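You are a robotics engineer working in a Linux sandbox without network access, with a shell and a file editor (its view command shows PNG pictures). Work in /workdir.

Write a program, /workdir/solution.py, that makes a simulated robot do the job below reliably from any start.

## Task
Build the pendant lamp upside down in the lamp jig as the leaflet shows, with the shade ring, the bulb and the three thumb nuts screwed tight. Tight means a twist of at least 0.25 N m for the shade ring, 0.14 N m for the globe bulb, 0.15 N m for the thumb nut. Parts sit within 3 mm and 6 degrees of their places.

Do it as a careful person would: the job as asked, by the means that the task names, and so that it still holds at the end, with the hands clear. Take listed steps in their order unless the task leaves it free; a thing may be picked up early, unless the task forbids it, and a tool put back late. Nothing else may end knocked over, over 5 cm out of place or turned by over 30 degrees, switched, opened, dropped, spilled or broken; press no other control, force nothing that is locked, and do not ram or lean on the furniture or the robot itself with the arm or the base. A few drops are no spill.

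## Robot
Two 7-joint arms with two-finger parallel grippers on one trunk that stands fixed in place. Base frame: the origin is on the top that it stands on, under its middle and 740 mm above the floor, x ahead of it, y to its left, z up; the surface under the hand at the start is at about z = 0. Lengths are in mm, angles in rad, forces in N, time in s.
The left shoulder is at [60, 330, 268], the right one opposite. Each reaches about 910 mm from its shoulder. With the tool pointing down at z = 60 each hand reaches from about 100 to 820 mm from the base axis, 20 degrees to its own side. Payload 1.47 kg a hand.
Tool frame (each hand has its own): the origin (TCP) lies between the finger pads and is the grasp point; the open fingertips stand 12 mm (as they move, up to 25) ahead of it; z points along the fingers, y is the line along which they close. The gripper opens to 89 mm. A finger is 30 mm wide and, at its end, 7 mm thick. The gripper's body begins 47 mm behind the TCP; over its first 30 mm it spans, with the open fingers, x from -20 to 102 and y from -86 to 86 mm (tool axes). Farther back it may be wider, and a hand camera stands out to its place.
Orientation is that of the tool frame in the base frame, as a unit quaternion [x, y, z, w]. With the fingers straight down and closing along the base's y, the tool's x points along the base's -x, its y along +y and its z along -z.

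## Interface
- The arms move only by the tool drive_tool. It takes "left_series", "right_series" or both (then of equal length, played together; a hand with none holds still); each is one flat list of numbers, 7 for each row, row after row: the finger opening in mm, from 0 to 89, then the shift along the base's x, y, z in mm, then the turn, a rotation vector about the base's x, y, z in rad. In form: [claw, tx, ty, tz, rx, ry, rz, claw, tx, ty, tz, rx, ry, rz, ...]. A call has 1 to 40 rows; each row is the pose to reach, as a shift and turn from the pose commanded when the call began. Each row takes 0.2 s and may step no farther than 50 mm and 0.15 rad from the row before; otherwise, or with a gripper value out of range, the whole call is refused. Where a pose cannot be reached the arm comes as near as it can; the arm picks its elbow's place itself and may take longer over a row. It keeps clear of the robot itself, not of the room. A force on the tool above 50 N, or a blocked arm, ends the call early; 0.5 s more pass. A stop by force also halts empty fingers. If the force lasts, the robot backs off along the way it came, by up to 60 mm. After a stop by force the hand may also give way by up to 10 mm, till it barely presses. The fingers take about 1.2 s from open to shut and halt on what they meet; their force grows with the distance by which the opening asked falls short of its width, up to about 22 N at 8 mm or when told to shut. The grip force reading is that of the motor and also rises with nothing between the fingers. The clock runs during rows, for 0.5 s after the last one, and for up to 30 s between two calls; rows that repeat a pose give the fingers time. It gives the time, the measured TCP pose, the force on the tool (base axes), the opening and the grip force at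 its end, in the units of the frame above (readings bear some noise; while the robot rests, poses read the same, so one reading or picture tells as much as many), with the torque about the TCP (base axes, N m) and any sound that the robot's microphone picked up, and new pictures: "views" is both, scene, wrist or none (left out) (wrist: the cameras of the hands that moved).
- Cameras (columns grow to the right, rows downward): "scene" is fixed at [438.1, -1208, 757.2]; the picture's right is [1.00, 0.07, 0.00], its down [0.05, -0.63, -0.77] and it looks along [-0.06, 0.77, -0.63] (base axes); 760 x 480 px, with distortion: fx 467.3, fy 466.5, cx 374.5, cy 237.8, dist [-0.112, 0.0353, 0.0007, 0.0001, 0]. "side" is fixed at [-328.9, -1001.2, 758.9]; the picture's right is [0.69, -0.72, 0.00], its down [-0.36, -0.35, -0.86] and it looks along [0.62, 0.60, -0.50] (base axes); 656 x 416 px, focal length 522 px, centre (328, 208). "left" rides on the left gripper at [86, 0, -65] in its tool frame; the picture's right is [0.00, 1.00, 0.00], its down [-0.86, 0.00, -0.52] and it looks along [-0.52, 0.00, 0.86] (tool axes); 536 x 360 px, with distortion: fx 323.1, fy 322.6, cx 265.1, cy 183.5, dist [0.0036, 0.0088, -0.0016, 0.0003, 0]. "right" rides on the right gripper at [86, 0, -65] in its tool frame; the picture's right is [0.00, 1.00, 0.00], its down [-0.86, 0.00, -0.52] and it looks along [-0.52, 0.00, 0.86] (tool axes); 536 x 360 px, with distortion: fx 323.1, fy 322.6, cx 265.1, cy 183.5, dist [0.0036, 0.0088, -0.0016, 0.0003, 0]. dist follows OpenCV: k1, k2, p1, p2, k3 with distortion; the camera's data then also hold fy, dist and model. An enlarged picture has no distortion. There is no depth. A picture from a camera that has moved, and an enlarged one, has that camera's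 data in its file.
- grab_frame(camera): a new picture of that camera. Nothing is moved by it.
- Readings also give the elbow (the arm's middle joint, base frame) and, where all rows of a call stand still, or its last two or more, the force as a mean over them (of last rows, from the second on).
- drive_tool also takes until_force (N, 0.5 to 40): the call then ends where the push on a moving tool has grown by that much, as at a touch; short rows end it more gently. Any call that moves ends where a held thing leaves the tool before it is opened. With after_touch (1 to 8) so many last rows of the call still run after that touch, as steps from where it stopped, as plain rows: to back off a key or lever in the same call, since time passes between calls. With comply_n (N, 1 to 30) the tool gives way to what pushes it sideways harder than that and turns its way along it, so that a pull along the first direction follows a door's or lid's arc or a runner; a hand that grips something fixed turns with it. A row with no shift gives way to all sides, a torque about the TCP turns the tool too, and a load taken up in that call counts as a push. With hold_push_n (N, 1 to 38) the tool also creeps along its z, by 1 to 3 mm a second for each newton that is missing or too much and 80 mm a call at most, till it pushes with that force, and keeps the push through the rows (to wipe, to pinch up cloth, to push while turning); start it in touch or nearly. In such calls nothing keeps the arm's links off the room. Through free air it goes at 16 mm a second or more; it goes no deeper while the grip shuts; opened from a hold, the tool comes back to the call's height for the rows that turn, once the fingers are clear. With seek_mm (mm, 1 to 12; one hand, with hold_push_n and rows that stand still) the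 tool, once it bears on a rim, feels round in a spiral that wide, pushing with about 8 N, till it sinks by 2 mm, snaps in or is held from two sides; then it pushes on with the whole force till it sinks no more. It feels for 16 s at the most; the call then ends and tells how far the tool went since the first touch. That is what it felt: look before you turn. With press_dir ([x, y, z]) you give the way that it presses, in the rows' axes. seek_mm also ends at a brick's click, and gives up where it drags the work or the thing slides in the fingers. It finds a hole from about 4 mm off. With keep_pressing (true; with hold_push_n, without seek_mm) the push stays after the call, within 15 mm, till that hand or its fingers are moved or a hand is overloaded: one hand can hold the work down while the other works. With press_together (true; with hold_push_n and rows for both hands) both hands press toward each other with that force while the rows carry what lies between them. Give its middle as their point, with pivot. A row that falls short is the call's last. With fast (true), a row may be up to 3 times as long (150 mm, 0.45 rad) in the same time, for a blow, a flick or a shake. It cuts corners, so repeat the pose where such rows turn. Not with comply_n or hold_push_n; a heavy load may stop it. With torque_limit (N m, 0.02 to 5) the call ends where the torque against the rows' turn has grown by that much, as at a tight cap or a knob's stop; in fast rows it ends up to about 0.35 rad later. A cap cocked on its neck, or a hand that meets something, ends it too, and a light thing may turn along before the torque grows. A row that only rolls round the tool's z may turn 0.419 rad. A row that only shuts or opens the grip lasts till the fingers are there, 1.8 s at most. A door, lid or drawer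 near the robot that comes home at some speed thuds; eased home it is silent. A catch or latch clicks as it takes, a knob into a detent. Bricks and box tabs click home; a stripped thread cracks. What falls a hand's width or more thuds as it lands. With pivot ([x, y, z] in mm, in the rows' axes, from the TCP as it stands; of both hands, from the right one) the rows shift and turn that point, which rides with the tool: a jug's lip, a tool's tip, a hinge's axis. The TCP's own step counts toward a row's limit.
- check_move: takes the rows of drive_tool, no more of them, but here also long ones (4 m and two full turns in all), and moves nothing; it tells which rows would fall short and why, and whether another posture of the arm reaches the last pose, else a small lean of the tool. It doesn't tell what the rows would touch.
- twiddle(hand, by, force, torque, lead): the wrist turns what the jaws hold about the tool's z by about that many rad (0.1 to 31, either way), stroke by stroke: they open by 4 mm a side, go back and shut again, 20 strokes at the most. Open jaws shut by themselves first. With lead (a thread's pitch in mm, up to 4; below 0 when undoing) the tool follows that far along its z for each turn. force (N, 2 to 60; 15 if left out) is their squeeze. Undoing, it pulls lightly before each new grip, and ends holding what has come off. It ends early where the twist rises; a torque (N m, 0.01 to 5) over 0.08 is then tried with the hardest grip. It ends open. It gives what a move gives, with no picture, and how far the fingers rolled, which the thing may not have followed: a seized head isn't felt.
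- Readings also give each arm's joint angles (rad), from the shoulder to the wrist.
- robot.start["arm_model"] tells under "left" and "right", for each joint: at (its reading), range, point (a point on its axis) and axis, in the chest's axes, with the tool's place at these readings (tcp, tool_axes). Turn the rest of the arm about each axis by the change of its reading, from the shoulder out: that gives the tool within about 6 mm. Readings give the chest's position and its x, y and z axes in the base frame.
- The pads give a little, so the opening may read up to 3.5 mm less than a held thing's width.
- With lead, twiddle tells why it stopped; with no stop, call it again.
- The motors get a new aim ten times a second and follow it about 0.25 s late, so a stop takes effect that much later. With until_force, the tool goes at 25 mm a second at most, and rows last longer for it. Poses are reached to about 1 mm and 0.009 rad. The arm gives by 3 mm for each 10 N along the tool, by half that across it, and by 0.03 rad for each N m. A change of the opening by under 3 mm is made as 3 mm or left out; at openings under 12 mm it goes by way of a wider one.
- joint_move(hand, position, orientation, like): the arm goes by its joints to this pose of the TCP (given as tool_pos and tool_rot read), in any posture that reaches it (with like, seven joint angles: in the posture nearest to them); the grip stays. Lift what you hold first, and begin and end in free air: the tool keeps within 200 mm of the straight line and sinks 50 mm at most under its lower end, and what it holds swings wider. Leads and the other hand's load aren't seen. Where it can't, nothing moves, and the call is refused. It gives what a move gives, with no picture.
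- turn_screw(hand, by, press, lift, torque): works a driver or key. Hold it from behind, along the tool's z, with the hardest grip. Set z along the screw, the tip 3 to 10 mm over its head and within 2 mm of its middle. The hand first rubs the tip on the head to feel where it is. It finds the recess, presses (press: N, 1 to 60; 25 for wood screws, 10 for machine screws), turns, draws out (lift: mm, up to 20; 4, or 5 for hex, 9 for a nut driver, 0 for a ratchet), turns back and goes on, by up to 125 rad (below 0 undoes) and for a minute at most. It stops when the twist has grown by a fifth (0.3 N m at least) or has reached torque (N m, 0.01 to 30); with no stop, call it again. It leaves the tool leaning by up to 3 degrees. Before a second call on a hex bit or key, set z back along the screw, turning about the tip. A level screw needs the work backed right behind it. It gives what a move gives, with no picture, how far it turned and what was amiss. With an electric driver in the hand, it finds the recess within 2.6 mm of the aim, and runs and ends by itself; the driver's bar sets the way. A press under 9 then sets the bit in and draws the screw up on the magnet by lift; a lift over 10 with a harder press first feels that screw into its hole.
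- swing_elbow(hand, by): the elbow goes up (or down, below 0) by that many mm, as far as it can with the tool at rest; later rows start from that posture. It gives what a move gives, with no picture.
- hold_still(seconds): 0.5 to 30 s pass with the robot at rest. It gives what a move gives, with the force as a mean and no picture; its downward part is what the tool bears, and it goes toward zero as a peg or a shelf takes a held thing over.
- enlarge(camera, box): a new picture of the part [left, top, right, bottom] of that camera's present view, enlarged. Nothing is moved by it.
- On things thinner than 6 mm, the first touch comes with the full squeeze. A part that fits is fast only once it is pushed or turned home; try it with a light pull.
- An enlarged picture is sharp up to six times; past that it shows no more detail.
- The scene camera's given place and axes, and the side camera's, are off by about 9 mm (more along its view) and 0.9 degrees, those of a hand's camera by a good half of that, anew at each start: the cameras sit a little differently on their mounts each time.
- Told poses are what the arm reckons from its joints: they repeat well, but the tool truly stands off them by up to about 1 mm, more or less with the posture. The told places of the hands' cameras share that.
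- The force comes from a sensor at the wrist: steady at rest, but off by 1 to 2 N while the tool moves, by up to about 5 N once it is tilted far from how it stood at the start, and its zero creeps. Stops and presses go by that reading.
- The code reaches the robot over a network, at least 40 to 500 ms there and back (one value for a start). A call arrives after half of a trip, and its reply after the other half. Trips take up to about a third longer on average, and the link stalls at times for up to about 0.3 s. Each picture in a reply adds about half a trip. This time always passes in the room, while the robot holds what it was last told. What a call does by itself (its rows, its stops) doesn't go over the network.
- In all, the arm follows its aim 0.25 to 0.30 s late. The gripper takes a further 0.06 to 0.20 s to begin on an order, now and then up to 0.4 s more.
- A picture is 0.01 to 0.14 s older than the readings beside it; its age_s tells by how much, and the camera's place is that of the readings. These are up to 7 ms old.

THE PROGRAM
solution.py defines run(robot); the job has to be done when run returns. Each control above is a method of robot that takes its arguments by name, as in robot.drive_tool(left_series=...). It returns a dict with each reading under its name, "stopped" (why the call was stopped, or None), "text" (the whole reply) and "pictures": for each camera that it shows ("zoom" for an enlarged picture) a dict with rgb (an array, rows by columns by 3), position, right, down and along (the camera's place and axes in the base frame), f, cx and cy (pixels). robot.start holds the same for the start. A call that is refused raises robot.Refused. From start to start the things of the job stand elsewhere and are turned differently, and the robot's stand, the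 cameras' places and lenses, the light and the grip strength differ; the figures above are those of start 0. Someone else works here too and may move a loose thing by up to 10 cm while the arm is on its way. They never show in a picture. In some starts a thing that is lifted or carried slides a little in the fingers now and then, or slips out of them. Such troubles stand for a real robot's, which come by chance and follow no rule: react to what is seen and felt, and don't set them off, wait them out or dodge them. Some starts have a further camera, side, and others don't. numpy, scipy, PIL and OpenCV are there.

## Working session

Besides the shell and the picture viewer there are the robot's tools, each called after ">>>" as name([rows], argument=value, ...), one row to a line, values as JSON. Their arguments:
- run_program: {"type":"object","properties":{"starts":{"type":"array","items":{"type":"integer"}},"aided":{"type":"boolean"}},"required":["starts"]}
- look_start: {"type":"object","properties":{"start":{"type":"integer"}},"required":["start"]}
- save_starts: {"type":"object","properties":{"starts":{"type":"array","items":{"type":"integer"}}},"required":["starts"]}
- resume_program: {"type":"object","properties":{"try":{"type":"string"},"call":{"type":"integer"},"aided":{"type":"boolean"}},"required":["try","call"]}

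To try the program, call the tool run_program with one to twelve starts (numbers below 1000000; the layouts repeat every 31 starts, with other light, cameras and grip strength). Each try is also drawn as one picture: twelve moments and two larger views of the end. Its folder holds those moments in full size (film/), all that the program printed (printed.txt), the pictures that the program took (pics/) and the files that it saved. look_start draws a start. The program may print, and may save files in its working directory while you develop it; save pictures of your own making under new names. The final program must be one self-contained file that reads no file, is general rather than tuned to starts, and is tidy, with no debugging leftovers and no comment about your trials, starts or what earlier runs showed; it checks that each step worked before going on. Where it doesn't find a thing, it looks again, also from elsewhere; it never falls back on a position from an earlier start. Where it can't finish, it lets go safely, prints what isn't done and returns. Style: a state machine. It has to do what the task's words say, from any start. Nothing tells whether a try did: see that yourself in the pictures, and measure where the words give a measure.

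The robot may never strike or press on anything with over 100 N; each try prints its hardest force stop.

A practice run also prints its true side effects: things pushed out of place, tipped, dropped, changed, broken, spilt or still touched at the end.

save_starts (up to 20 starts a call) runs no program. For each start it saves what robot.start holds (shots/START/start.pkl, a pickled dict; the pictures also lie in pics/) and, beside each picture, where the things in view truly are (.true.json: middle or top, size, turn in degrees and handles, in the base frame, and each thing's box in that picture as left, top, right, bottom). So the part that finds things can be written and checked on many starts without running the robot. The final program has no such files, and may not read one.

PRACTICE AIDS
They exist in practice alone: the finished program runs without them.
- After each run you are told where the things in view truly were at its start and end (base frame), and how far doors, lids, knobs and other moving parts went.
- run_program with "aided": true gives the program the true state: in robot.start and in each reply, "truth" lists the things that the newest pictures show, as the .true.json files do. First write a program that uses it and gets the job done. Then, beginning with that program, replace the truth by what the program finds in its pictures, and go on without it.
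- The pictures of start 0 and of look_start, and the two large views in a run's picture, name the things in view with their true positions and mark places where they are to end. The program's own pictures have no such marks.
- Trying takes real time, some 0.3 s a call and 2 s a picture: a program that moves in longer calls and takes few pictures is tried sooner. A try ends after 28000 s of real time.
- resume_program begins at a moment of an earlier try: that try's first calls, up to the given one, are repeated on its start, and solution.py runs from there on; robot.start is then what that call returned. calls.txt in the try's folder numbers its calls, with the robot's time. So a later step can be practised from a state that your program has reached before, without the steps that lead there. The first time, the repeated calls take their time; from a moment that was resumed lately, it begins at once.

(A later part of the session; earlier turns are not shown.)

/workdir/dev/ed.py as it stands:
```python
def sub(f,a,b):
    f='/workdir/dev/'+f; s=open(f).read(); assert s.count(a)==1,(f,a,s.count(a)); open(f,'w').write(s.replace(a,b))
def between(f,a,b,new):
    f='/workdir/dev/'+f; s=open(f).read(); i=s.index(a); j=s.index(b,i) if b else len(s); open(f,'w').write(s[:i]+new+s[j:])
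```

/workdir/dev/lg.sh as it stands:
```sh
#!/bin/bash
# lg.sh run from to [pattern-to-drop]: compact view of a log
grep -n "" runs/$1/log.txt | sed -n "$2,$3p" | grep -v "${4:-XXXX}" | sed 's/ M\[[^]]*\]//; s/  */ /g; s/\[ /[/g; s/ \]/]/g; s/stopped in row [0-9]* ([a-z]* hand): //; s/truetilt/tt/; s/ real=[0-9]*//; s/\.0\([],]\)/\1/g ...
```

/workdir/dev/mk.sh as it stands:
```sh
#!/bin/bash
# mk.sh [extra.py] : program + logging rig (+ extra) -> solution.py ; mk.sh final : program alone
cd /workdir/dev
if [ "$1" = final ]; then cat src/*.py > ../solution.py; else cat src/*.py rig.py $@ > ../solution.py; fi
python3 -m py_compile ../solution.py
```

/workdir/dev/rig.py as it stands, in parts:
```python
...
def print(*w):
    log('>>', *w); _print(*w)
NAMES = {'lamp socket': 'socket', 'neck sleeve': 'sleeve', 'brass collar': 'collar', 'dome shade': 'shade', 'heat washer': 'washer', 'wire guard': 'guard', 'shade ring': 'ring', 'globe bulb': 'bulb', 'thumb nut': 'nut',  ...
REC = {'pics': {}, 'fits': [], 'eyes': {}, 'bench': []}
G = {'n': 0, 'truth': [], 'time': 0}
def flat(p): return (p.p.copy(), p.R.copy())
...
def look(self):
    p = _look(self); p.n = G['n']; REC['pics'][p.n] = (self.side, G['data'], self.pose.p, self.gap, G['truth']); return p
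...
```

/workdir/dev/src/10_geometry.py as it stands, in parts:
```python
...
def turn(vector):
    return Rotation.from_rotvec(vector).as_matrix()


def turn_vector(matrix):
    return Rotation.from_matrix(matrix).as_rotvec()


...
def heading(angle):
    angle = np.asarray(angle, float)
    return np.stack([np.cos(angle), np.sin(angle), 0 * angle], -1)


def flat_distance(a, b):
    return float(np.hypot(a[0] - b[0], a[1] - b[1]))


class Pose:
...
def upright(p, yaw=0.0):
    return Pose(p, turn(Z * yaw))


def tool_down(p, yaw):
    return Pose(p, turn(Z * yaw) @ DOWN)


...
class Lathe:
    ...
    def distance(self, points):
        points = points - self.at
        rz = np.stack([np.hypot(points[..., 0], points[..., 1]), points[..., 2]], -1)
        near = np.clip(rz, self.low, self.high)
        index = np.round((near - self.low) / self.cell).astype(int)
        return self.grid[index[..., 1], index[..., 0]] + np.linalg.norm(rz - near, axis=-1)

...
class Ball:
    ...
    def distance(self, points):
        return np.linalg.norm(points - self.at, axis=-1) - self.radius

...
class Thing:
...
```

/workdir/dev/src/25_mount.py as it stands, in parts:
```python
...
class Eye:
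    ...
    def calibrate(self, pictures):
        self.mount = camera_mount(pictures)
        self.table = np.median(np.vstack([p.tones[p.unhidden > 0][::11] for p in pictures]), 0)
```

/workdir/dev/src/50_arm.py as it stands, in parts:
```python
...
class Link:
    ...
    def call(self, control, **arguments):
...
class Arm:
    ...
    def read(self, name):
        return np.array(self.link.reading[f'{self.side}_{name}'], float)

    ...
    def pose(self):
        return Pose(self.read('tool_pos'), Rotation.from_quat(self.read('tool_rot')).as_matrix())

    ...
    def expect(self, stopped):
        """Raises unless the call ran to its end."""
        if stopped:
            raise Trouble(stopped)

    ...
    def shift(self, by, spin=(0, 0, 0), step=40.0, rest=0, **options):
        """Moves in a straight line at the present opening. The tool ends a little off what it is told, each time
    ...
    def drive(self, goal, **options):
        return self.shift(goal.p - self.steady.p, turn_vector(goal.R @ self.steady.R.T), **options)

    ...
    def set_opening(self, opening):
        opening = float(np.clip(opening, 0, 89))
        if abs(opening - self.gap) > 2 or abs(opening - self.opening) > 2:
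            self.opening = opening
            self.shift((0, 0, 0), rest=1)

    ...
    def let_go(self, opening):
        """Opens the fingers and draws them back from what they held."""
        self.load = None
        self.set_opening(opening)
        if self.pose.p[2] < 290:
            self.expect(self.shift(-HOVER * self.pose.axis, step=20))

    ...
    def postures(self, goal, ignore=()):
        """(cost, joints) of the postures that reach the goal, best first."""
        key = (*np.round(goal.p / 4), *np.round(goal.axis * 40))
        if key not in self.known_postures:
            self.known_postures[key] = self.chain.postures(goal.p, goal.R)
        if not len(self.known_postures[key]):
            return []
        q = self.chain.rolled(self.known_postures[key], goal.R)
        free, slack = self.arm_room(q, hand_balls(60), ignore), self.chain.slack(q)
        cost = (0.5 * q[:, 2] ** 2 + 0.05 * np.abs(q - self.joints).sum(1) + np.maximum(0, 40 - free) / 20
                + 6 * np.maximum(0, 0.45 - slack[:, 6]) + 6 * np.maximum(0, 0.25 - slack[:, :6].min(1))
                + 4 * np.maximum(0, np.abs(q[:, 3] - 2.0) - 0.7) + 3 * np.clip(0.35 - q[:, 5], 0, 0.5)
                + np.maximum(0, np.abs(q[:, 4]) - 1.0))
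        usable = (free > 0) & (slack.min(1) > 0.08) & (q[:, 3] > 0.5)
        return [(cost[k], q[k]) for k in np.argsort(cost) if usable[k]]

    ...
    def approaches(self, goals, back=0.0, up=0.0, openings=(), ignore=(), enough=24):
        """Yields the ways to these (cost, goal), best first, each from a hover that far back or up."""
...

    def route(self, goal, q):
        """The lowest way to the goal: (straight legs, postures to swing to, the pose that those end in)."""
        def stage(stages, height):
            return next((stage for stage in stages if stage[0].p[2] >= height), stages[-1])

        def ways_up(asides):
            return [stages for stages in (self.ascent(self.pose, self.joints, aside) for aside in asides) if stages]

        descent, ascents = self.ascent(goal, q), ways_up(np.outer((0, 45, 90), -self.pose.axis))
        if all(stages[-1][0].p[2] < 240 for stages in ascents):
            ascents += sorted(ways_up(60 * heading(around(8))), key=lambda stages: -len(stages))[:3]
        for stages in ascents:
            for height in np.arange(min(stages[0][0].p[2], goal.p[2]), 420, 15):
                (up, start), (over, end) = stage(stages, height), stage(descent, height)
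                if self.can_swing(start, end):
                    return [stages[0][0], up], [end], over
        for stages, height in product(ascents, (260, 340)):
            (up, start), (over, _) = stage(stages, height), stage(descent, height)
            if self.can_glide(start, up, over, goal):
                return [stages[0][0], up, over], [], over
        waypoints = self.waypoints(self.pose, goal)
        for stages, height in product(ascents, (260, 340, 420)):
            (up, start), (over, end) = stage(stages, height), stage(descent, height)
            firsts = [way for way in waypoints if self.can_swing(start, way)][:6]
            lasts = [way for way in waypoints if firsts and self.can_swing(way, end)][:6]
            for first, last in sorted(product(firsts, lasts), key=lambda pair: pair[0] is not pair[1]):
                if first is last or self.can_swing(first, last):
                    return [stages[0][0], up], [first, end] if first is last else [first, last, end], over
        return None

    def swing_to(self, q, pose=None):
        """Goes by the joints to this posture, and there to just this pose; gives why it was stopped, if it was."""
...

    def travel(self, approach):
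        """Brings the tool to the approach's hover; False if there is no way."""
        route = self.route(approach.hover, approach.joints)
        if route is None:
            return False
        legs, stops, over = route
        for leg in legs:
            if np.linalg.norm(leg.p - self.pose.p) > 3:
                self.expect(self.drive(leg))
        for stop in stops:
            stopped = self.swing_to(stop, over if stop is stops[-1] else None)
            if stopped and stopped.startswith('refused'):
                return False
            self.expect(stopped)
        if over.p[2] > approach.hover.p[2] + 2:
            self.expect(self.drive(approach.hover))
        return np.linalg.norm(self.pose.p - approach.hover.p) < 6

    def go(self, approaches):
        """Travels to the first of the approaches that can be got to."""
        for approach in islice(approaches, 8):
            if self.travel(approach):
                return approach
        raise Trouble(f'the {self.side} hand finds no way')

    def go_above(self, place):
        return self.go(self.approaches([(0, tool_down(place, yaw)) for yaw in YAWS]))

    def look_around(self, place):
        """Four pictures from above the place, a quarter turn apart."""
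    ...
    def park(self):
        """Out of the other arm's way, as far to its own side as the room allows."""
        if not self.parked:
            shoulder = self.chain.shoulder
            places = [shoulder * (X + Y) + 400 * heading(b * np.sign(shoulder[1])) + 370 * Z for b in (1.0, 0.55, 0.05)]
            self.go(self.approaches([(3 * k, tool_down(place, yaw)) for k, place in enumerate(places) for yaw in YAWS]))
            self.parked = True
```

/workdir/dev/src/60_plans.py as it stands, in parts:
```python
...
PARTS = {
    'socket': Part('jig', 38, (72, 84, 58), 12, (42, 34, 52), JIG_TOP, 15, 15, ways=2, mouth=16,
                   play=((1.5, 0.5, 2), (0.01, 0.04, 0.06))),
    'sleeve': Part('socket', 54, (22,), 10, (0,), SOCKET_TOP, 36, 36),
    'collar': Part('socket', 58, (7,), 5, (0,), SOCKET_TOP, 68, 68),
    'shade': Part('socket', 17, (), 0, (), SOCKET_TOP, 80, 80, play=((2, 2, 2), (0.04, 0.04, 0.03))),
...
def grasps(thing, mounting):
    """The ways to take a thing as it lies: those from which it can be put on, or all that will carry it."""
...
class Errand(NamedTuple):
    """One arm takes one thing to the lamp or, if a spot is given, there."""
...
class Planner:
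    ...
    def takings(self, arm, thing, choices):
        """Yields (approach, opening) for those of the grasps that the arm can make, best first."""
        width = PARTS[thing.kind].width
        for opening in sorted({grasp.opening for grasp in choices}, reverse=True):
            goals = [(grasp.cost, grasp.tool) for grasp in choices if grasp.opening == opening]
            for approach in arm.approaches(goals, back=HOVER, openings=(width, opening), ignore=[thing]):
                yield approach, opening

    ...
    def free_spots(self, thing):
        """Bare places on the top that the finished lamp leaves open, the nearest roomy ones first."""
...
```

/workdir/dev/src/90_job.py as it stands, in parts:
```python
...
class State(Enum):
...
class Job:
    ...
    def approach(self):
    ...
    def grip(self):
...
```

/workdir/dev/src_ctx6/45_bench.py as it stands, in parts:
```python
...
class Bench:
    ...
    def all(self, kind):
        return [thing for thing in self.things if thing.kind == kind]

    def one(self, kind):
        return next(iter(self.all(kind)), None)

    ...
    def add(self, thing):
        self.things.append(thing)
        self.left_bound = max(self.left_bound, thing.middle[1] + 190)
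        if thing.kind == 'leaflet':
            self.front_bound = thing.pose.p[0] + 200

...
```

View /workdir/runs/034_start1/film.png

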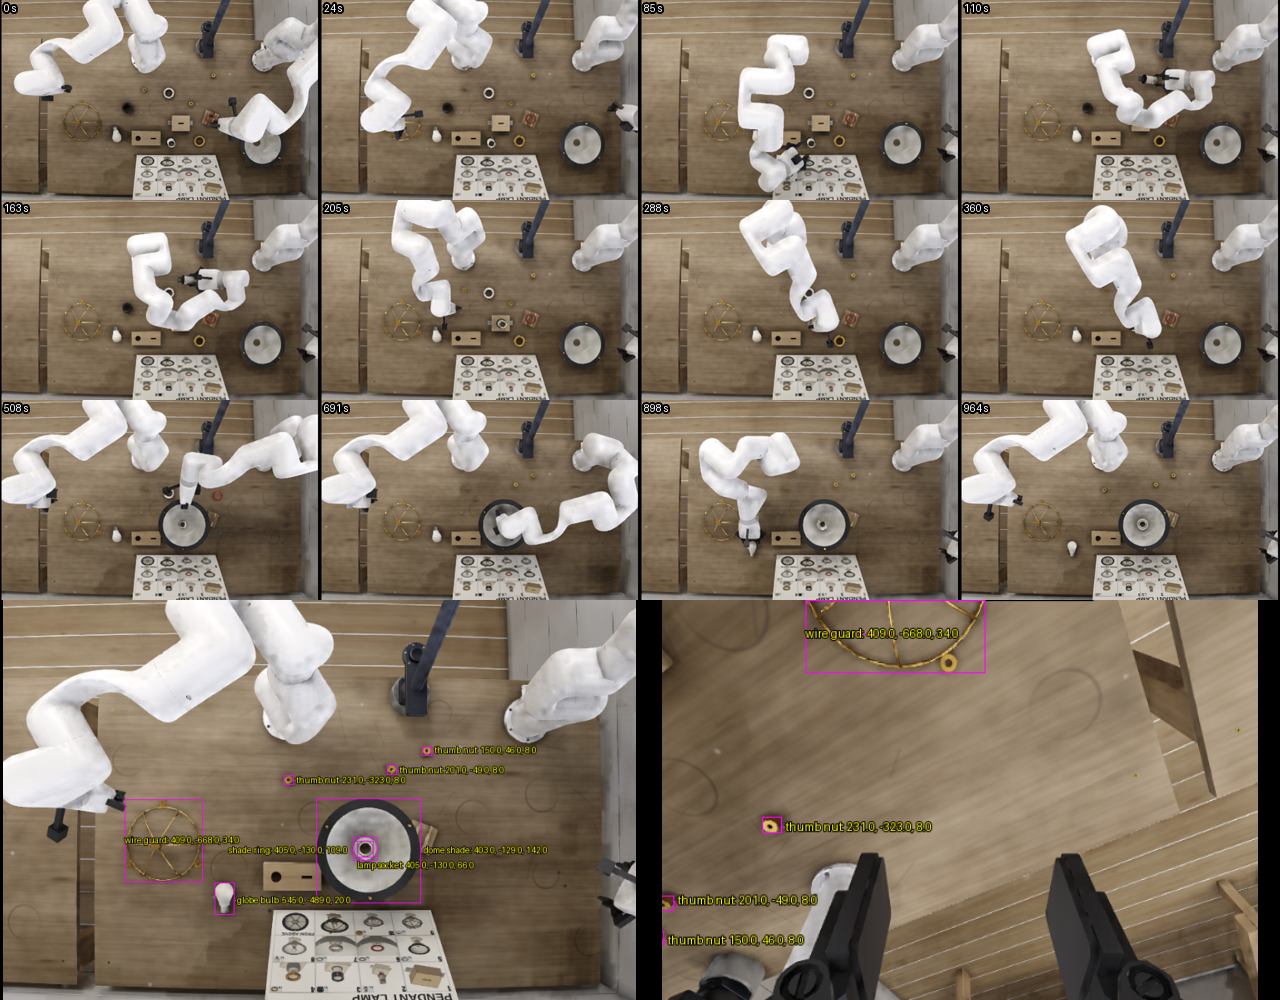

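```bash
cd /workdir/dev; cp -r src src_ctx7
cat > /tmp/e.py <<'E'
exec(open('/workdir/dev/ed.py').read())
sub('src/50_arm.py','''+ 3 * np.clip(0.35 - q[:, 5], 0, 0.5)
                + np.maximum(0, np.abs(q[:, 4]) - 1.0))''','''+ 5 * np.clip(0.35 - q[:, 5], 0, 0.5)
                + np.maximum(0, np.abs(q[:, 4]) - 1.0) + max(0, 300 - flat_distance(goal.p, self.other.chain.shoulder)) / 35)''')
sub('src/50_arm.py','''    def route(self, goal, q):
        """The lowest way to the goal: (straight legs, postures to swing to, the pose that those end in)."""''','''    def route(self, goal, q, swinging):
        """The lowest way to the goal: (straight legs, postures to swing to, the pose that those end in)."""''')
sub('src/50_arm.py','''        for stages in ascents:
            for height in np.arange''','''        for stages in ascents * swinging:
            for height in np.arange''')
sub('src/50_arm.py','''        for stages, height in product(ascents, (260, 340, 420)):''','''        for stages, height in product(ascents * swinging, (260, 340, 420)):''')
between('src/50_arm.py','    def travel(self, approach):','        if over.p[2] > approach','''    def travel(self, approach, swinging=True):
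        """Brings the tool to the approach's hover, in straight lines if a swing is refused; False if there is no way."""
        route = self.route(approach.hover, approach.joints, swinging)
        if route is None:
            return False
        legs, stops, over = route
        for leg in legs:
            if np.linalg.norm(leg.p - self.pose.p) > 3 or np.linalg.norm(turn_vector(leg.R @ self.pose.R.T)) > 0.05:
                self.expect(self.drive(leg))
            if np.linalg.norm(leg.p - self.pose.p) > 10:
                return False
        for stop in stops:
            stopped = self.swing_to(stop, over if stop is stops[-1] else None)
            if stopped and stopped.startswith('refused'):
                return self.travel(approach, swinging=False)
            self.expect(stopped)
''')
E
python3 /tmp/e.py; sed -n '/def travel/,/def go(/p' src/50_arm.py; cat src/10_geometry.py | sed -n 1,125p
```

```text
    def travel(self, approach, swinging=True):
        """Brings the tool to the approach's hover, in straight lines if a swing is refused; False if there is no way."""
        route = self.route(approach.hover, approach.joints, swinging)
        if route is None:
            return False
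        legs, stops, over = route
        for leg in legs:
            if np.linalg.norm(leg.p - self.pose.p) > 3 or np.linalg.norm(turn_vector(leg.R @ self.pose.R.T)) > 0.05:
                self.expect(self.drive(leg))
            if np.linalg.norm(leg.p - self.pose.p) > 10:
                return False
        for stop in stops:
            stopped = self.swing_to(stop, over if stop is stops[-1] else None)
            if stopped and stopped.startswith('refused'):
                return self.travel(approach, swinging=False)
            self.expect(stopped)
        if over.p[2] > approach.hover.p[2] + 2:
            self.expect(self.drive(approach.hover))
        return np.linalg.norm(self.pose.p - approach.hover.p) < 6

    def go(self, approaches):
from collections import Counter
from contextlib import contextmanager, suppress
from enum import Enum, auto
from functools import cache, cached_property
from itertools import islice, product
from typing import NamedTuple

import cv2
import numpy as np
from scipy import ndimage
from scipy.optimize import least_squares
from scipy.spatial.transform import Rotation

cv2.setNumThreads(1)

# ---------------------------------------------------------------------------
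# Geometry (mm, rad)
# ---------------------------------------------------------------------------

X, Y, Z = np.eye(3)
DOWN = np.diag([-1.0, 1.0, -1.0])


def unit(v):
    v = np.asarray(v, float)
    return v / np.maximum(np.linalg.norm(v, axis=-1, keepdims=True), 1e-12)


def turn(vector):
    return Rotation.from_rotvec(vector).as_matrix()


def turn_vector(matrix):
    return Rotation.from_matrix(matrix).as_rotvec()


def swing(a, b):
    """The smallest rotation that takes direction a to direction b."""
    return turn(unit(np.cross(a, b) + 1e-9 * X) * angle_between(a, b))


def angle_between(a, b):
    return float(np.arccos(np.clip(unit(a) @ unit(b), -1, 1)))


def wrap(angle, period=2 * np.pi):
    return (angle + period / 2) % period - period / 2


def heading(angle):
    angle = np.asarray(angle, float)
    return np.stack([np.cos(angle), np.sin(angle), 0 * angle], -1)


def flat_distance(a, b):
    return float(np.hypot(a[0] - b[0], a[1] - b[1]))


class Pose:
    def __init__(self, p=(0, 0, 0), R=np.eye(3)):
        self.p, self.R = np.array(p, float), np.array(R, float)

    def __mul__(self, other):
        return Pose(self.R @ other.p + self.p, self.R @ other.R)

    def __call__(self, points):
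        return np.asarray(points, float) @ self.R.T + self.p

    def inverse(self):
        return Pose(-self.R.T @ self.p, self.R.T)

    def shifted(self, by):
        return Pose(self.p + by, self.R)

    def turned(self, rotation, about=None):
        about = self.p if about is None else about
        return Pose(about + rotation @ (self.p - about), rotation @ self.R)

    @property
    def axis(self):
        return self.R[:, 2]

    @property
    def yaw(self):
        return float(np.arctan2(self.R[1, 0], self.R[0, 0]))

    @property
    def tilt(self):
        return angle_between(self.axis, Z)


def upright(p, yaw=0.0):
    return Pose(p, turn(Z * yaw))


def tool_down(p, yaw):
    return Pose(p, turn(Z * yaw) @ DOWN)


# ---------------------------------------------------------------------------
# Solids: each gives a signed distance and the edges that an eye may see
# ---------------------------------------------------------------------------

NOTHING = np.zeros((0, 3))


def around(count):
    return np.linspace(0, 2 * np.pi, count, endpoint=False)


class Lathe:
    """A solid of revolution about z. Rims are (r, z) circles that show; walls are chains whose outlines show."""

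    def __init__(self, profile, rims=(), walls=(), at=(0, 0, 0), opaque=True):
        profile, self.rims, self.at = np.array(profile, float), rims, np.array(at, float)
        self.walls = [pair for chain in walls for pair in zip(chain, chain[1:])]
        self.bulky, self.opaque, self.cell = True, opaque, 0.25
        self.low, self.high = np.array([0.0, profile[:, 1].min() - 4]), profile.max(0) + 4
        mask = np.zeros(np.ceil((self.high - self.low) / self.cell).astype(int)[::-1] + 1, np.uint8)
        cv2.fillPoly(mask, [np.round((profile - self.low) / self.cell * 16).astype(np.int32)], 1, shift=4)
        outside, inside = (cv2.distanceTransform(m, cv2.DIST_L2, 5) for m in (1 - mask, mask))
        self.grid = (outside - np.maximum(inside - 1, 0)) * self.cell
        spokes = heading(around(8 + int(self.high[0] / 8)))
        corners = cv2.approxPolyDP(cv2.convexHull(profile.astype(np.float32)), 1.5, True)[:, 0]
        self.hull = np.vstack([r * spokes + z * Z for r, z in corners if r > 0.25 * (self.high[0] - 4)]) + self.at
```

```bash
cd /workdir/dev; cat > e13.py <<'E'
# drop experiment (aided): pictures of tipped nuts and sleeves
def true_thing(t):
    k = NAMES[t['name']]; c = np.array(t['centre']); yaw = np.radians(t['yaw'])
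    if k == 'leaflet':
        return Thing(k, upright(c * (1, 1, 0) - 96.5 * heading(yaw + np.pi / 2), yaw + np.pi / 2))
    if k in ('shade', 'guard'):
        yaw += np.pi / 2; c = c - heading(yaw) * (10 if k == 'guard' else 0); c[2] = t['size'][2] / 2 if c[2] < 50 else c[2]
    if t['tilt'] > 20:
        Rm = turn(Z * (yaw + np.pi)) @ turn(Y * np.radians(t['tilt']))
        return Thing(k, Pose(c - Rm[:, 2] * t['size'][2] / 2, Rm))
    return Thing(k, upright(c - Z * t['size'][2] / 2, yaw))
def run(robot):
    j=Job(robot); seed=int(abs(robot.start['left_tool_pos'][0])*10); rnd=np.random.default_rng(seed)
    for t in robot.start['truth']:
        if t['name'] in NAMES: j.bench.add(true_thing(t))
    j.bench.add(Thing('jig',upright((405,-130,0),np.pi/2)))
    if not j.bench.one('leaflet'): j.bench.add(Thing('leaflet',upright((560,-150,0))))
    try:
        for arm,y in ((j.right,-450),(j.left,200)): arm.eye.calibrate(arm.look_around((360,y,330))); arm.park()
        j.plan_done=None
        REC['eyes'] = {a.side: (flat(a.eye.mount), a.eye.table) for a in j.arms}
        for t in [*j.bench.all('nut'), *j.bench.all('sleeve')]:
            tk=[(a,*x) for a in j.arms for x in islice(j.planner.takings(a,t,grasps(t,False)),1)]
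            if not tk: continue
            a,ap,op=min(tk,key=lambda x:x[1].cost); j.errand=Errand(a,t,op,ap,Pose())
            try:
                if j.approach() is not State.GRIP: continue
                j.grip()
                spots=[s for s in j.planner.free_spots(t) if flat_distance(s,a.chain.shoulder)>290 and flat_distance(s,a.other.chain.shoulder)>400]
                s=max(spots[:8],key=lambda s:j.bench.distance(np.array([s+8*Z]),[t])[0])
                h=rnd.uniform(60,170); a.go_above(s+h*Z); sl=rnd.choice([0,0.5,0.9]); a.shift((0,0,0),a.pose.R[:,1]*sl*-1)
                d=heading(rnd.uniform(0,7))*rnd.choice([0,8,15]); w=PARTS[t.kind].width
                j.left.link.call('drive_tool',**{a.side+'_series':[float(v) for k in range(1,5) for v in (w+6,*(d*k),0,0,0)]}); a.load=None; a.opening=w+6; a.steady=a.pose
                t.pose=upright(s); a.set_opening(w+18); a.go_above(s+300*Z); p=a.look()
                c=[x for x in G['truth'] if NAMES.get(x['name'])==t.kind]; x=min(c,key=lambda x:np.linalg.norm(np.array(x['centre'])-s))
                print(t.kind,'h',round(h),'slant',sl,'v',round(np.linalg.norm(d)*5),'went',round(flat_distance(x['centre'],s)),'z',x['centre'][2],'tilt',x['tilt'],'pic',p.n)
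                t.pose=true_thing(x).pose
                for yaw in rnd.uniform(0,7)+np.array([0,2]):
                    with suppress(Trouble):
                        a.go(a.approaches([(abs(k),tool_down(np.array(x['centre'])*(1,1,0)+100*Z,yaw+0.4*k)) for k in range(-4,5)],openings=(w+18,))); a.look()
            except Trouble as e: print(t.kind,str(e)[:60]); a.let_go(op)
    finally: pickle.dump(REC, open('rec.pkl', 'wb'))
E
./mk.sh e13.py
```

```text
(no output)
```

>>> run_program(starts=[0,1,2,3,5,7,8,12], aided=true)

```text
start 0: the program crashed; ended at 89 s after 62 calls; force stops 0; side effects: none; picture: runs/035_start0/film.png
truly, at the start (base frame, mm): lamp socket middle [387.0, -407.0, 51.0], turned -43.0 degrees; neck sleeve middle [492.0, -92.0, 16.0], turned -145.0 degrees; brass collar middle [132.0, -182.0, 6.0], turned -63.0 degrees; dome shade middle [530.0, 261.0, 47.0], turned -130.0 degrees; heat washer middle [384.0, -11.0, 17.0], turned -72.0 degrees; wire guard middle [572.0, -631.0, 34.0], turned 39.0 degrees; shade ring middle [241.0, 95.0, 7.0], turned -123.0 degrees; globe bulb middle [311.0, -187.0, 20.0], turned 36.0 degrees; thumb nut middle [345.0, -131.0, 8.0], turned 23.0 degrees; thumb nut middle [319.0, -385.0, 8.0], turned 21.0 degrees; thumb nut middle [483.0, -176.0, 8.0], turned 51.0 degrees; socket block middle [485.0, -310.0, 19.0], turned -90.0 degrees; washer rest middle [384.0, -11.0, 8.0], turned -72.0 degrees; lamp leaflet middle [663.0, -188.0, 133.0], turned -87.0 degrees
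truly, at the end (base frame, mm): 
nut h 137 slant 0.9 v 0 went 33 z 8.0 tilt 180 pic 37
Traceback (most recent call last):
  File "solution.py", line 2129, in run
    c=[x for x in G['truth'] if NAMES.get(x['name'])==t.kind]; x=min(c,key=lambda x:np.linalg.norm(np.array(x['centre'])-s))
                                                                 ~~~^^^^^^^^^^^^^^^^^^^^^^^^^^^^^^^^^^^^^^^^^^^^^^^^^^^^^^^^
ValueError: min() iterable argument is empty

start 1: the program crashed; ended at 92 s after 57 calls; force stops 0; side effects: none; picture: runs/035_start1/film.png
truly, at the start (base frame, mm): lamp socket middle [502.0, -183.0, 51.0], turned -158.0 degrees; neck sleeve middle [327.0, -411.0, 16.0], turned 162.0 degrees; brass collar middle [502.0, -27.0, 6.0], turned 9.0 degrees; dome shade middle [512.0, 290.0, 47.0], turned -158.0 degrees; heat washer middle [382.0, 32.0, 17.0], turned -110.0 degrees; wire guard middle [409.0, -668.0, 34.0], turned -149.0 degrees; shade ring middle [247.0, -192.0, 7.0], turned 172.0 degrees; globe bulb middle [466.0, -468.0, 20.0], turned -167.0 degrees; thumb nut middle [302.0, -75.0, 8.0], turned 166.0 degrees; thumb nut middle [150.0, 46.0, 8.0], turned 26.0 degrees; thumb nut middle [231.0, -323.0, 8.0], turned -87.0 degrees; washer rest middle [382.0, 32.0, 8.0], turned -110.0 degrees; lamp leaflet middle [674.0, -150.0, 133.0], turned -90.0 degrees; socket block middle [485.0, -310.0, 19.0], turned -90.0 degrees
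truly, at the end (base frame, mm): 
nut h 139 slant 0.5 v 75 went 2 z 10.0 tilt 90 pic 34
Traceback (most recent call last):
  File "solution.py", line 2129, in run
    c=[x for x in G['truth'] if NAMES.get(x['name'])==t.kind]; x=min(c,key=lambda x:np.linalg.norm(np.array(x['centre'])-s))
                                                                 ~~~^^^^^^^^^^^^^^^^^^^^^^^^^^^^^^^^^^^^^^^^^^^^^^^^^^^^^^^^
ValueError: min() iterable argument is empty

start 2: the program ran to its end; ended at 176 s after 101 calls; force stops 0; side effects: none; picture: runs/035_start2/film.png
truly, at the start (base frame, mm): lamp socket middle [512.0, -194.0, 51.0], turned -126.0 degrees; neck sleeve middle [314.0, -227.0, 16.0], turned -125.0 degrees; brass collar middle [163.0, 20.0, 6.0], turned 68.0 degrees; dome shade middle [540.0, 258.0, 47.0], turned -170.0 degrees; heat washer middle [386.0, -6.0, 17.0], turned -76.0 degrees; wire guard middle [512.0, -582.0, 34.0], turned 10.0 degrees; shade ring middle [515.0, -29.0, 7.0], turned 130.0 degrees; globe bulb middle [387.0, -403.0, 20.0], turned -112.0 degrees; thumb nut middle [253.0, 97.0, 8.0], turned -40.0 degrees; thumb nut middle [246.0, -411.0, 8.0], turned -171.0 degrees; thumb nut middle [259.0, -66.0, 8.0], turned -53.0 degrees; socket block middle [485.0, -310.0, 19.0], turned -90.0 degrees; lamp leaflet middle [674.0, -150.0, 133.0], turned -90.0 degrees; washer rest middle [386.0, -6.0, 8.0], turned -76.0 degrees
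truly, at the end (base frame, mm): lamp socket middle [512.0, -194.0, 51.0], turned -126.0 degrees; neck sleeve middle [383.0, 32.0, 25.0], turned 132.0 degrees; brass collar middle [163.0, 20.0, 6.0], turned 68.0 degrees; dome shade middle [540.0, 258.0, 47.0], turned -170.0 degrees; heat washer middle [399.0, -39.0, 13.0], turned -97.0 degrees; wire guard middle [512.0, -582.0, 34.0], turned 10.0 degrees; shade ring middle [515.0, -29.0, 7.0], turned 130.0 degrees; globe bulb middle [387.0, -403.0, 20.0], turned -112.0 degrees; thumb nut middle [326.0, -511.0, 10.0], turned -82.0 degrees; thumb nut middle [451.0, 71.0, 10.0], turned -50.0 degrees; thumb nut middle [277.0, 155.0, 10.0], turned -1.0 degrees; washer rest middle [386.0, -7.0, 8.0], turned -76.0 degrees; lamp leaflet middle [674.0, -150.0, 133.0], turned -90.0 degrees; socket block middle [485.0, -310.0, 19.0], turned -90.0 degrees
nut h 167 slant 0.9 v 0 went 55 z 10.0 tilt 90 pic 37
nut h 60 slant 0.9 v 40 went 30 z 10.0 tilt 90 pic 57
nut h 149 slant 0.0 v 0 went 16 z 10.0 tilt 90 pic 77
sleeve h 155 slant 0.5 v 75 went 90 z 25.0 tilt 158 pic 97

start 3: the program ran to its end; ended at 167 s after 101 calls; force stops 0; side effects: none; picture: runs/035_start3/film.png
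truly, at the start (base frame, mm): lamp socket middle [346.0, -406.0, 51.0], turned -2.0 degrees; neck sleeve middle [465.0, 3.0, 16.0], turned 21.0 degrees; brass collar middle [223.0, -62.0, 6.0], turned -178.0 degrees; dome shade middle [557.0, 316.0, 47.0], turned 140.0 degrees; heat washer middle [329.0, 38.0, 17.0], turned -87.0 degrees; wire guard middle [561.0, -603.0, 34.0], turned -94.0 degrees; shade ring middle [478.0, -99.0, 7.0], turned -64.0 degrees; globe bulb middle [354.0, -219.0, 20.0], turned -21.0 degrees; thumb nut middle [468.0, -179.0, 8.0], turned 81.0 degrees; thumb nut middle [375.0, -334.0, 8.0], turned -17.0 degrees; thumb nut middle [276.0, -122.0, 8.0], turned 36.0 degrees; socket block middle [485.0, -310.0, 19.0], turned -90.0 degrees; washer rest middle [329.0, 38.0, 8.0], turned -87.0 degrees; lamp leaflet middle [674.0, -150.0, 133.0], turned -90.0 degrees
truly, at the end (base frame, mm): lamp socket middle [346.0, -406.0, 51.0], turned -2.0 degrees; neck sleeve middle [354.0, 396.0, 16.0], turned -58.0 degrees; brass collar middle [223.0, -62.0, 6.0], turned -178.0 degrees; dome shade middle [557.0, 316.0, 47.0], turned 140.0 degrees; heat washer middle [329.0, 38.0, 17.0], turned -87.0 degrees; wire guard middle [561.0, -603.0, 34.0], turned -94.0 degrees; shade ring middle [478.0, -99.0, 7.0], turned -64.0 degrees; globe bulb middle [354.0, -219.0, 20.0], turned -21.0 degrees; thumb nut middle [499.0, 107.0, 10.0], turned -75.0 degrees; thumb nut middle [316.0, -539.0, 10.0], turned -97.0 degrees; thumb nut middle [503.0, 175.0, 10.0], turned -7.0 degrees; washer rest middle [329.0, 38.0, 8.0], turned -87.0 degrees
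nut h 85 slant 0.0 v 0 went 63 z 10.0 tilt 90 pic 37
nut h 80 slant 0.5 v 40 went 24 z 10.0 tilt 90 pic 56
nut h 127 slant 0.9 v 75 went 125 z 10.0 tilt 90 pic 76
sleeve h 113 slant 0.5 v 0 went 159 z 16.0 tilt 180 pic 97

start 5: the program ran to its end; ended at 194 s after 94 calls; force stops 0; side effects: none; picture: runs/035_start5/film.png
truly, at the start (base frame, mm): lamp socket middle [327.0, -210.0, 51.0], turned 174.0 degrees; neck sleeve middle [198.0, 29.0, 16.0], turned 149.0 degrees; brass collar middle [202.0, -179.0, 6.0], turned 36.0 degrees; dome shade middle [472.0, 285.0, 47.0], turned -3.0 degrees; heat washer middle [381.0, 7.0, 17.0], turned -73.0 degrees; wire guard middle [417.0, -596.0, 34.0], turned 92.0 degrees; shade ring middle [509.0, 54.0, 7.0], turned -92.0 degrees; globe bulb middle [410.0, -338.0, 20.0], turned -19.0 degrees; thumb nut middle [342.0, -132.0, 8.0], turned 98.0 degrees; thumb nut middle [300.0, -393.0, 8.0], turned 118.0 degrees; thumb nut middle [490.0, -112.0, 8.0], turned -99.0 degrees; socket block middle [485.0, -310.0, 19.0], turned -90.0 degrees; lamp leaflet middle [646.0, -206.0, 133.0], turned -87.0 degrees; washer rest middle [381.0, 7.0, 8.0], turned -73.0 degrees
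truly, at the end (base frame, mm): lamp socket middle [327.0, -210.0, 51.0], turned 174.0 degrees; neck sleeve middle [228.0, 27.0, 16.0], turned 146.0 degrees; brass collar middle [202.0, -179.0, 6.0], turned 36.0 degrees; dome shade middle [472.0, 285.0, 47.0], turned -3.0 degrees; heat washer middle [381.0, 7.0, 17.0], turned -73.0 degrees; wire guard middle [417.0, -596.0, 34.0], turned 92.0 degrees; shade ring middle [509.0, 54.0, 7.0], turned -92.0 degrees; globe bulb middle [410.0, -338.0, 20.0], turned -19.0 degrees; thumb nut middle [288.0, 223.0, 10.0], turned 148.0 degrees; thumb nut middle [190.0, -606.0, 8.0], turned 113.0 degrees; thumb nut middle [338.0, -457.0, 10.0], turned 39.0 degrees; washer rest middle [381.0, 7.0, 8.0], turned -73.0 degrees; socket block middle [485.0, -310.0, 19.0], turned -90.0 degrees; lamp leaflet middle [646.0, -206.0, 133.0], turned -87.0 degrees
nut h 154 slant 0.5 v 40 went 80 z 10.0 tilt 90 pic 35
nut h 122 slant 0.9 v 40 went 14 z 8.0 tilt 0 pic 55
nut h 83 slant 0.5 v 75 went 52 z 10.0 tilt 90 pic 75
sleeve stopped (right hand): the held thing left the tool; the comm

start 7: the program ran to its end; ended at 151 s after 79 calls; force stops 0; side effects: sink pendant leaflet is still touched; picture: runs/035_start7/film.png
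truly, at the start (base frame, mm): lamp socket middle [353.0, -376.0, 51.0], turned 1.0 degrees; neck sleeve middle [211.0, 26.0, 16.0], turned -131.0 degrees; brass collar middle [200.0, -150.0, 6.0], turned -50.0 degrees; dome shade middle [502.0, 248.0, 47.0], turned -93.0 degrees; heat washer middle [359.0, 15.0, 17.0], turned -70.0 degrees; wire guard middle [506.0, -532.0, 34.0], turned 96.0 degrees; shade ring middle [477.0, -119.0, 7.0], turned -71.0 degrees; globe bulb middle [334.0, -200.0, 20.0], turned 0.0 degrees; thumb nut middle [121.0, -181.0, 8.0], turned 180.0 degrees; thumb nut middle [536.0, -24.0, 8.0], turned 7.0 degrees; thumb nut middle [390.0, -267.0, 8.0], turned 70.0 degrees; washer rest middle [359.0, 15.0, 8.0], turned -70.0 degrees; socket block middle [485.0, -310.0, 19.0], turned -90.0 degrees; lamp leaflet middle [679.0, -145.0, 133.0], turned -89.0 degrees
truly, at the end (base frame, mm): lamp socket middle [353.0, -376.0, 51.0], turned 1.0 degrees; neck sleeve middle [211.0, 26.0, 16.0], turned -131.0 degrees; brass collar middle [200.0, -150.0, 6.0], turned -50.0 degrees; dome shade middle [502.0, 248.0, 47.0], turned -93.0 degrees; heat washer middle [359.0, 15.0, 17.0], turned -70.0 degrees; wire guard middle [506.0, -532.0, 34.0], turned 96.0 degrees; shade ring middle [477.0, -119.0, 7.0], turned -71.0 degrees; globe bulb middle [334.0, -200.0, 20.0], turned 0.0 degrees; thumb nut middle [303.0, 187.0, 8.0], turned -157.0 degrees; thumb nut middle [517.0, 63.0, 8.0], turned -26.0 degrees; washer rest middle [359.0, 15.0, 8.0], turned -70.0 degrees; lamp leaflet middle [706.0, -140.0, 133.0], turned -95.0 degrees; socket block middle [485.0, -310.0, 19.0], turned -90.0 degrees
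nut h 87 slant 0.0 v 0 went 8 z 10.0 tilt 54 pic 39
nut h 168 slant 0.9 v 0 went 17 z 8.0 tilt 180 pic 59
nut the right hand finds no way
sleeve the right hand finds no way

start 8: the program crashed; ended at 60 s after 35 calls; force stops 0; side effects: none; picture: runs/035_start8/film.png
truly, at the start (base frame, mm): lamp socket middle [494.0, -168.0, 51.0], turned 91.0 degrees; neck sleeve middle [249.0, -326.0, 16.0], turned 140.0 degrees; brass collar middle [220.0, 37.0, 6.0], turned -51.0 degrees; dome shade middle [534.0, 226.0, 47.0], turned 98.0 degrees; heat washer middle [329.0, -9.0, 17.0], turned -72.0 degrees; wire guard middle [537.0, -556.0, 34.0], turned -154.0 degrees; shade ring middle [436.0, 35.0, 7.0], turned 127.0 degrees; globe bulb middle [239.0, -164.0, 20.0], turned 134.0 degrees; thumb nut middle [147.0, -177.0, 8.0], turned -173.0 degrees; thumb nut middle [339.0, -233.0, 8.0], turned 77.0 degrees; thumb nut middle [316.0, -456.0, 8.0], turned -93.0 degrees; socket block middle [485.0, -310.0, 19.0], turned -90.0 degrees; washer rest middle [329.0, -9.0, 8.0], turned -72.0 degrees; lamp leaflet middle [674.0, -150.0, 133.0], turned -90.0 degrees
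truly, at the end (base frame, mm): 
Traceback (most recent call last):
  File "solution.py", line 2129, in run
    c=[x for x in G['truth'] if NAMES.get(x['name'])==t.kind]; x=min(c,key=lambda x:np.linalg.norm(np.array(x['centre'])-s))
                                                                 ~~~^^^^^^^^^^^^^^^^^^^^^^^^^^^^^^^^^^^^^^^^^^^^^^^^^^^^^^^^
ValueError: min() iterable argument is empty

start 12: the program crashed; ended at 117 s after 70 calls; force stops 0; side effects: none; picture: runs/035_start12/film.png
truly, at the start (base frame, mm): lamp socket middle [257.0, -343.0, 51.0], turned -154.0 degrees; neck sleeve middle [180.0, -88.0, 16.0], turned 162.0 degrees; brass collar middle [279.0, -138.0, 6.0], turned -99.0 degrees; dome shade middle [457.0, 285.0, 47.0], turned -135.0 degrees; heat washer middle [377.0, 26.0, 17.0], turned -102.0 degrees; wire guard middle [510.0, -548.0, 34.0], turned -12.0 degrees; shade ring middle [482.0, -185.0, 7.0], turned 174.0 degrees; globe bulb middle [284.0, -236.0, 20.0], turned 90.0 degrees; thumb nut middle [241.0, 20.0, 8.0], turned 131.0 degrees; thumb nut middle [340.0, -368.0, 8.0], turned 82.0 degrees; thumb nut middle [327.0, -495.0, 8.0], turned -5.0 degrees; washer rest middle [377.0, 26.0, 8.0], turned -102.0 degrees; lamp leaflet middle [659.0, -133.0, 133.0], turned -95.0 degrees; socket block middle [485.0, -310.0, 19.0], turned -90.0 degrees
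truly, at the end (base frame, mm): 
nut h 158 slant 0.5 v 0 went 76 z 10.0 tilt 90 pic 34
nut h 134 slant 0.5 v 75 went 18 z 10.0 tilt 90 pic 53
Traceback (most recent call last):
  File "solution.py", line 2129, in run
    c=[x for x in G['truth'] if NAMES.get(x['name'])==t.kind]; x=min(c,key=lambda x:np.linalg.norm(np.array(x['centre'])-s))
                                                                 ~~~^^^^^^^^^^^^^^^^^^^^^^^^^^^^^^^^^^^^^^^^^^^^^^^^^^^^^^^^
ValueError: min() iterable argument is empty
```

```bash
cd /workdir; W=200 dev/lg.sh 035_start7 20 100 driveF
```

```text
22: #28 47.6 drive r p[121.8,-177.1,32.8] F[0,0,0.2] g21.2 
23: #29 49.5 drive r p[122.2,-176.7,72.8] F[-0.2,0.1,-0.5] g21.2 
24: #30 51.0 drive r p[122,-177,162.7] F[0,0,-0.6] g21.2 
25: #31 52.5 joint r p[236.2,-203,159.4] F[-0.5,0.1,-0.2] g21.2 
26: #32 54.0 joint r p[331.2,-315.5,164.9] F[-0.1,-0.1,0] g21.2 
27: #33 55.6 joint r p[339.5,-492.3,176.7] F[-0.4,0.6,0.1] g21.2 
28: #34 56.9 drive r p[341.2,-491.4,87.6] F[-0.4,0.3,-0.4] g21.2 
29: #35 57.8 drive r p[341.1,-491.4,88] F[-0.4,0.1,-0.4] g21.2 
30: #36 59.5 drive r p[341.1,-491.4,87.9] F[-0.1,0.1,0.2] g28.4 
31: #37 61.0 drive r p[341.1,-491.4,87.9] F[0,0,0.1] g40.3 
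32: #38 62.8 joint r p[340.3,-491.6,300.2] F[0.2,-0.2,-0.2] g40.3 
33:>> nut h 87 slant 0.0 v 0 went 8 z 10.0 tilt 54 pic 39
34: #40 66.7 joint r p[348.4,-491.2,100.4] F[-0.2,-0.2,0.5] g40.3 
35: #42 72.7 joint r p[348.2,-490.7,100.7] F[-0.2,-0.3,0.1] g40.3 
36:APPROACH t=72.7 left nut spot=[0. 0. 0.]
37: #44 75.1 joint r p[276.3,-666.6,370] F[-0.2,-0.5,-0.6] g40.3 
38: #45 77.8 drive l p[459.4,349.6,369.8] F[-0.3,0,0] g40.0 
39: #46 83.7 joint l p[535.9,-24.3,108.1] F[0.1,0.2,0.3] g40.0 
40: sight@47 150 [(0.59, 142)] moved [0.3 0.1 0.1] nut [536.3 -23.9 0.1] tilt 0.0 ERR [0.3 0.1 0.1] tt 0 
41:GRIP t=83.7 
42: #48 84.8 drive l p[536.6,-22.7,97.7] F[-0.2,0.3,-0.2] g40.0 
45: #51 92.3 drive l p[536.3,-24.3,27.9] F[-0.3,0.7,0.1] g21.2 
46: #52 94.2 drive l p[535.9,-24.1,68.2] F[-0.2,0.5,-0.3] g21.2 
47: #53 96.0 joint l p[443,84.7,164.1] F[0.2,-0.1,-0.9] g21.2 
48: #54 97.7 joint l p[319.6,188.1,168.7] F[0.3,0,-0.2] g21.2 
49: #55 100.0 drive l p[320.4,188.2,168.3] F[-0.7,2,-1.1] g21.2 
50: #56 101.9 drive l p[319.7,187.8,168.4] F[-0.9,1.7,-1] g28.1 heard: thud
51: #57 103.4 drive l p[319.7,187.8,168.3] F[-0.7,1.4,-0.9] g40.0 
52: #58 105.3 joint l p[320,187.7,300.2] F[0.1,-0.1,0.4] g40.0 
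53:>> nut h 168 slant 0.9 v 0 went 17 z 8.0 tilt 180 pic 59
54: #60 107.5 joint l p[302.8,187.3,100.3] F[0.3,0.1,-0.4] g40.0 
55: #62 111.0 joint l p[302.7,187.5,99.9] F[0,-0.2,0.4] g40.0 
56:APPROACH t=111.0 right nut spot=[0. 0. 0.]
57: #64 113.7 joint l p[459.4,350.6,370.1] F[0.2,0.4,0.2] g40.0 
58: #65 115.9 joint r p[390.3,-266.3,107.5] F[0,-0.4,0.5] g40.3 
59: sight@66 150 [(0.59, 142)] moved [-0. 0. -0.] nut [390. -267. -0.] tilt 0.0 ERR [-0. 0. -0.] tt 0 
60:GRIP t=115.9 
61: #67 117.1 drive r p[390.1,-267.6,98.4] F[0.3,-0.4,0.3] g40.3 
64: #70 124.3 drive r p[390.2,-267.1,28.9] F[-0.3,-0.1,0.3] g22.0 
65: #71 126.2 drive r p[390,-267.8,68.4] F[-0.4,-0.2,-0.5] g22.0 
66: #72 127.2 drive r p[389.7,-267,83.3] F[0,-0.1,-0.2] g22.0 
67: #73 129.5 joint r p[484.5,-119.1,103.7] F[-0.6,-0.2,0.2] g22.0 
68: #74 131.1 joint r p[499.2,67.7,90.2] F[0.1,-0.2,0] g22.0 
69: #75 134.0 drive r p[499.5,68.1,89.1] F[-0.3,-0.3,0.3] g22.0 
70: #76 135.6 drive r p[535.6,87.5,91.2] F[-5.8,-0.2,5.3] g28.1 right hand out of reach, approached as far as the arm can: row 3 (row 3: the arm is stretched; short by 6.0 mm and 0.0 rad)
71: #77 137.6 drive r p[537,90.4,90.7] F[-9.2,-1.9,3] g40.0 
72:>> nut the right hand finds no way
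73: #78 143.2 drive r p[537,90.4,90.7] F[-9,-1.9,3.1] g40.0 right hand out of reach, approached as far as the arm can: row 1 (row 1: the arm is stretched; short by 19.0 mm and 0.017 rad)
74:APPROACH t=143.2 left sleeve spot=[0. 0. 0.]
75:>> sleeve the right hand finds no way
76: #79 150.7 drive l p[459.1,350.2,370.3] F[0,0.3,0.1] g71.9 
```

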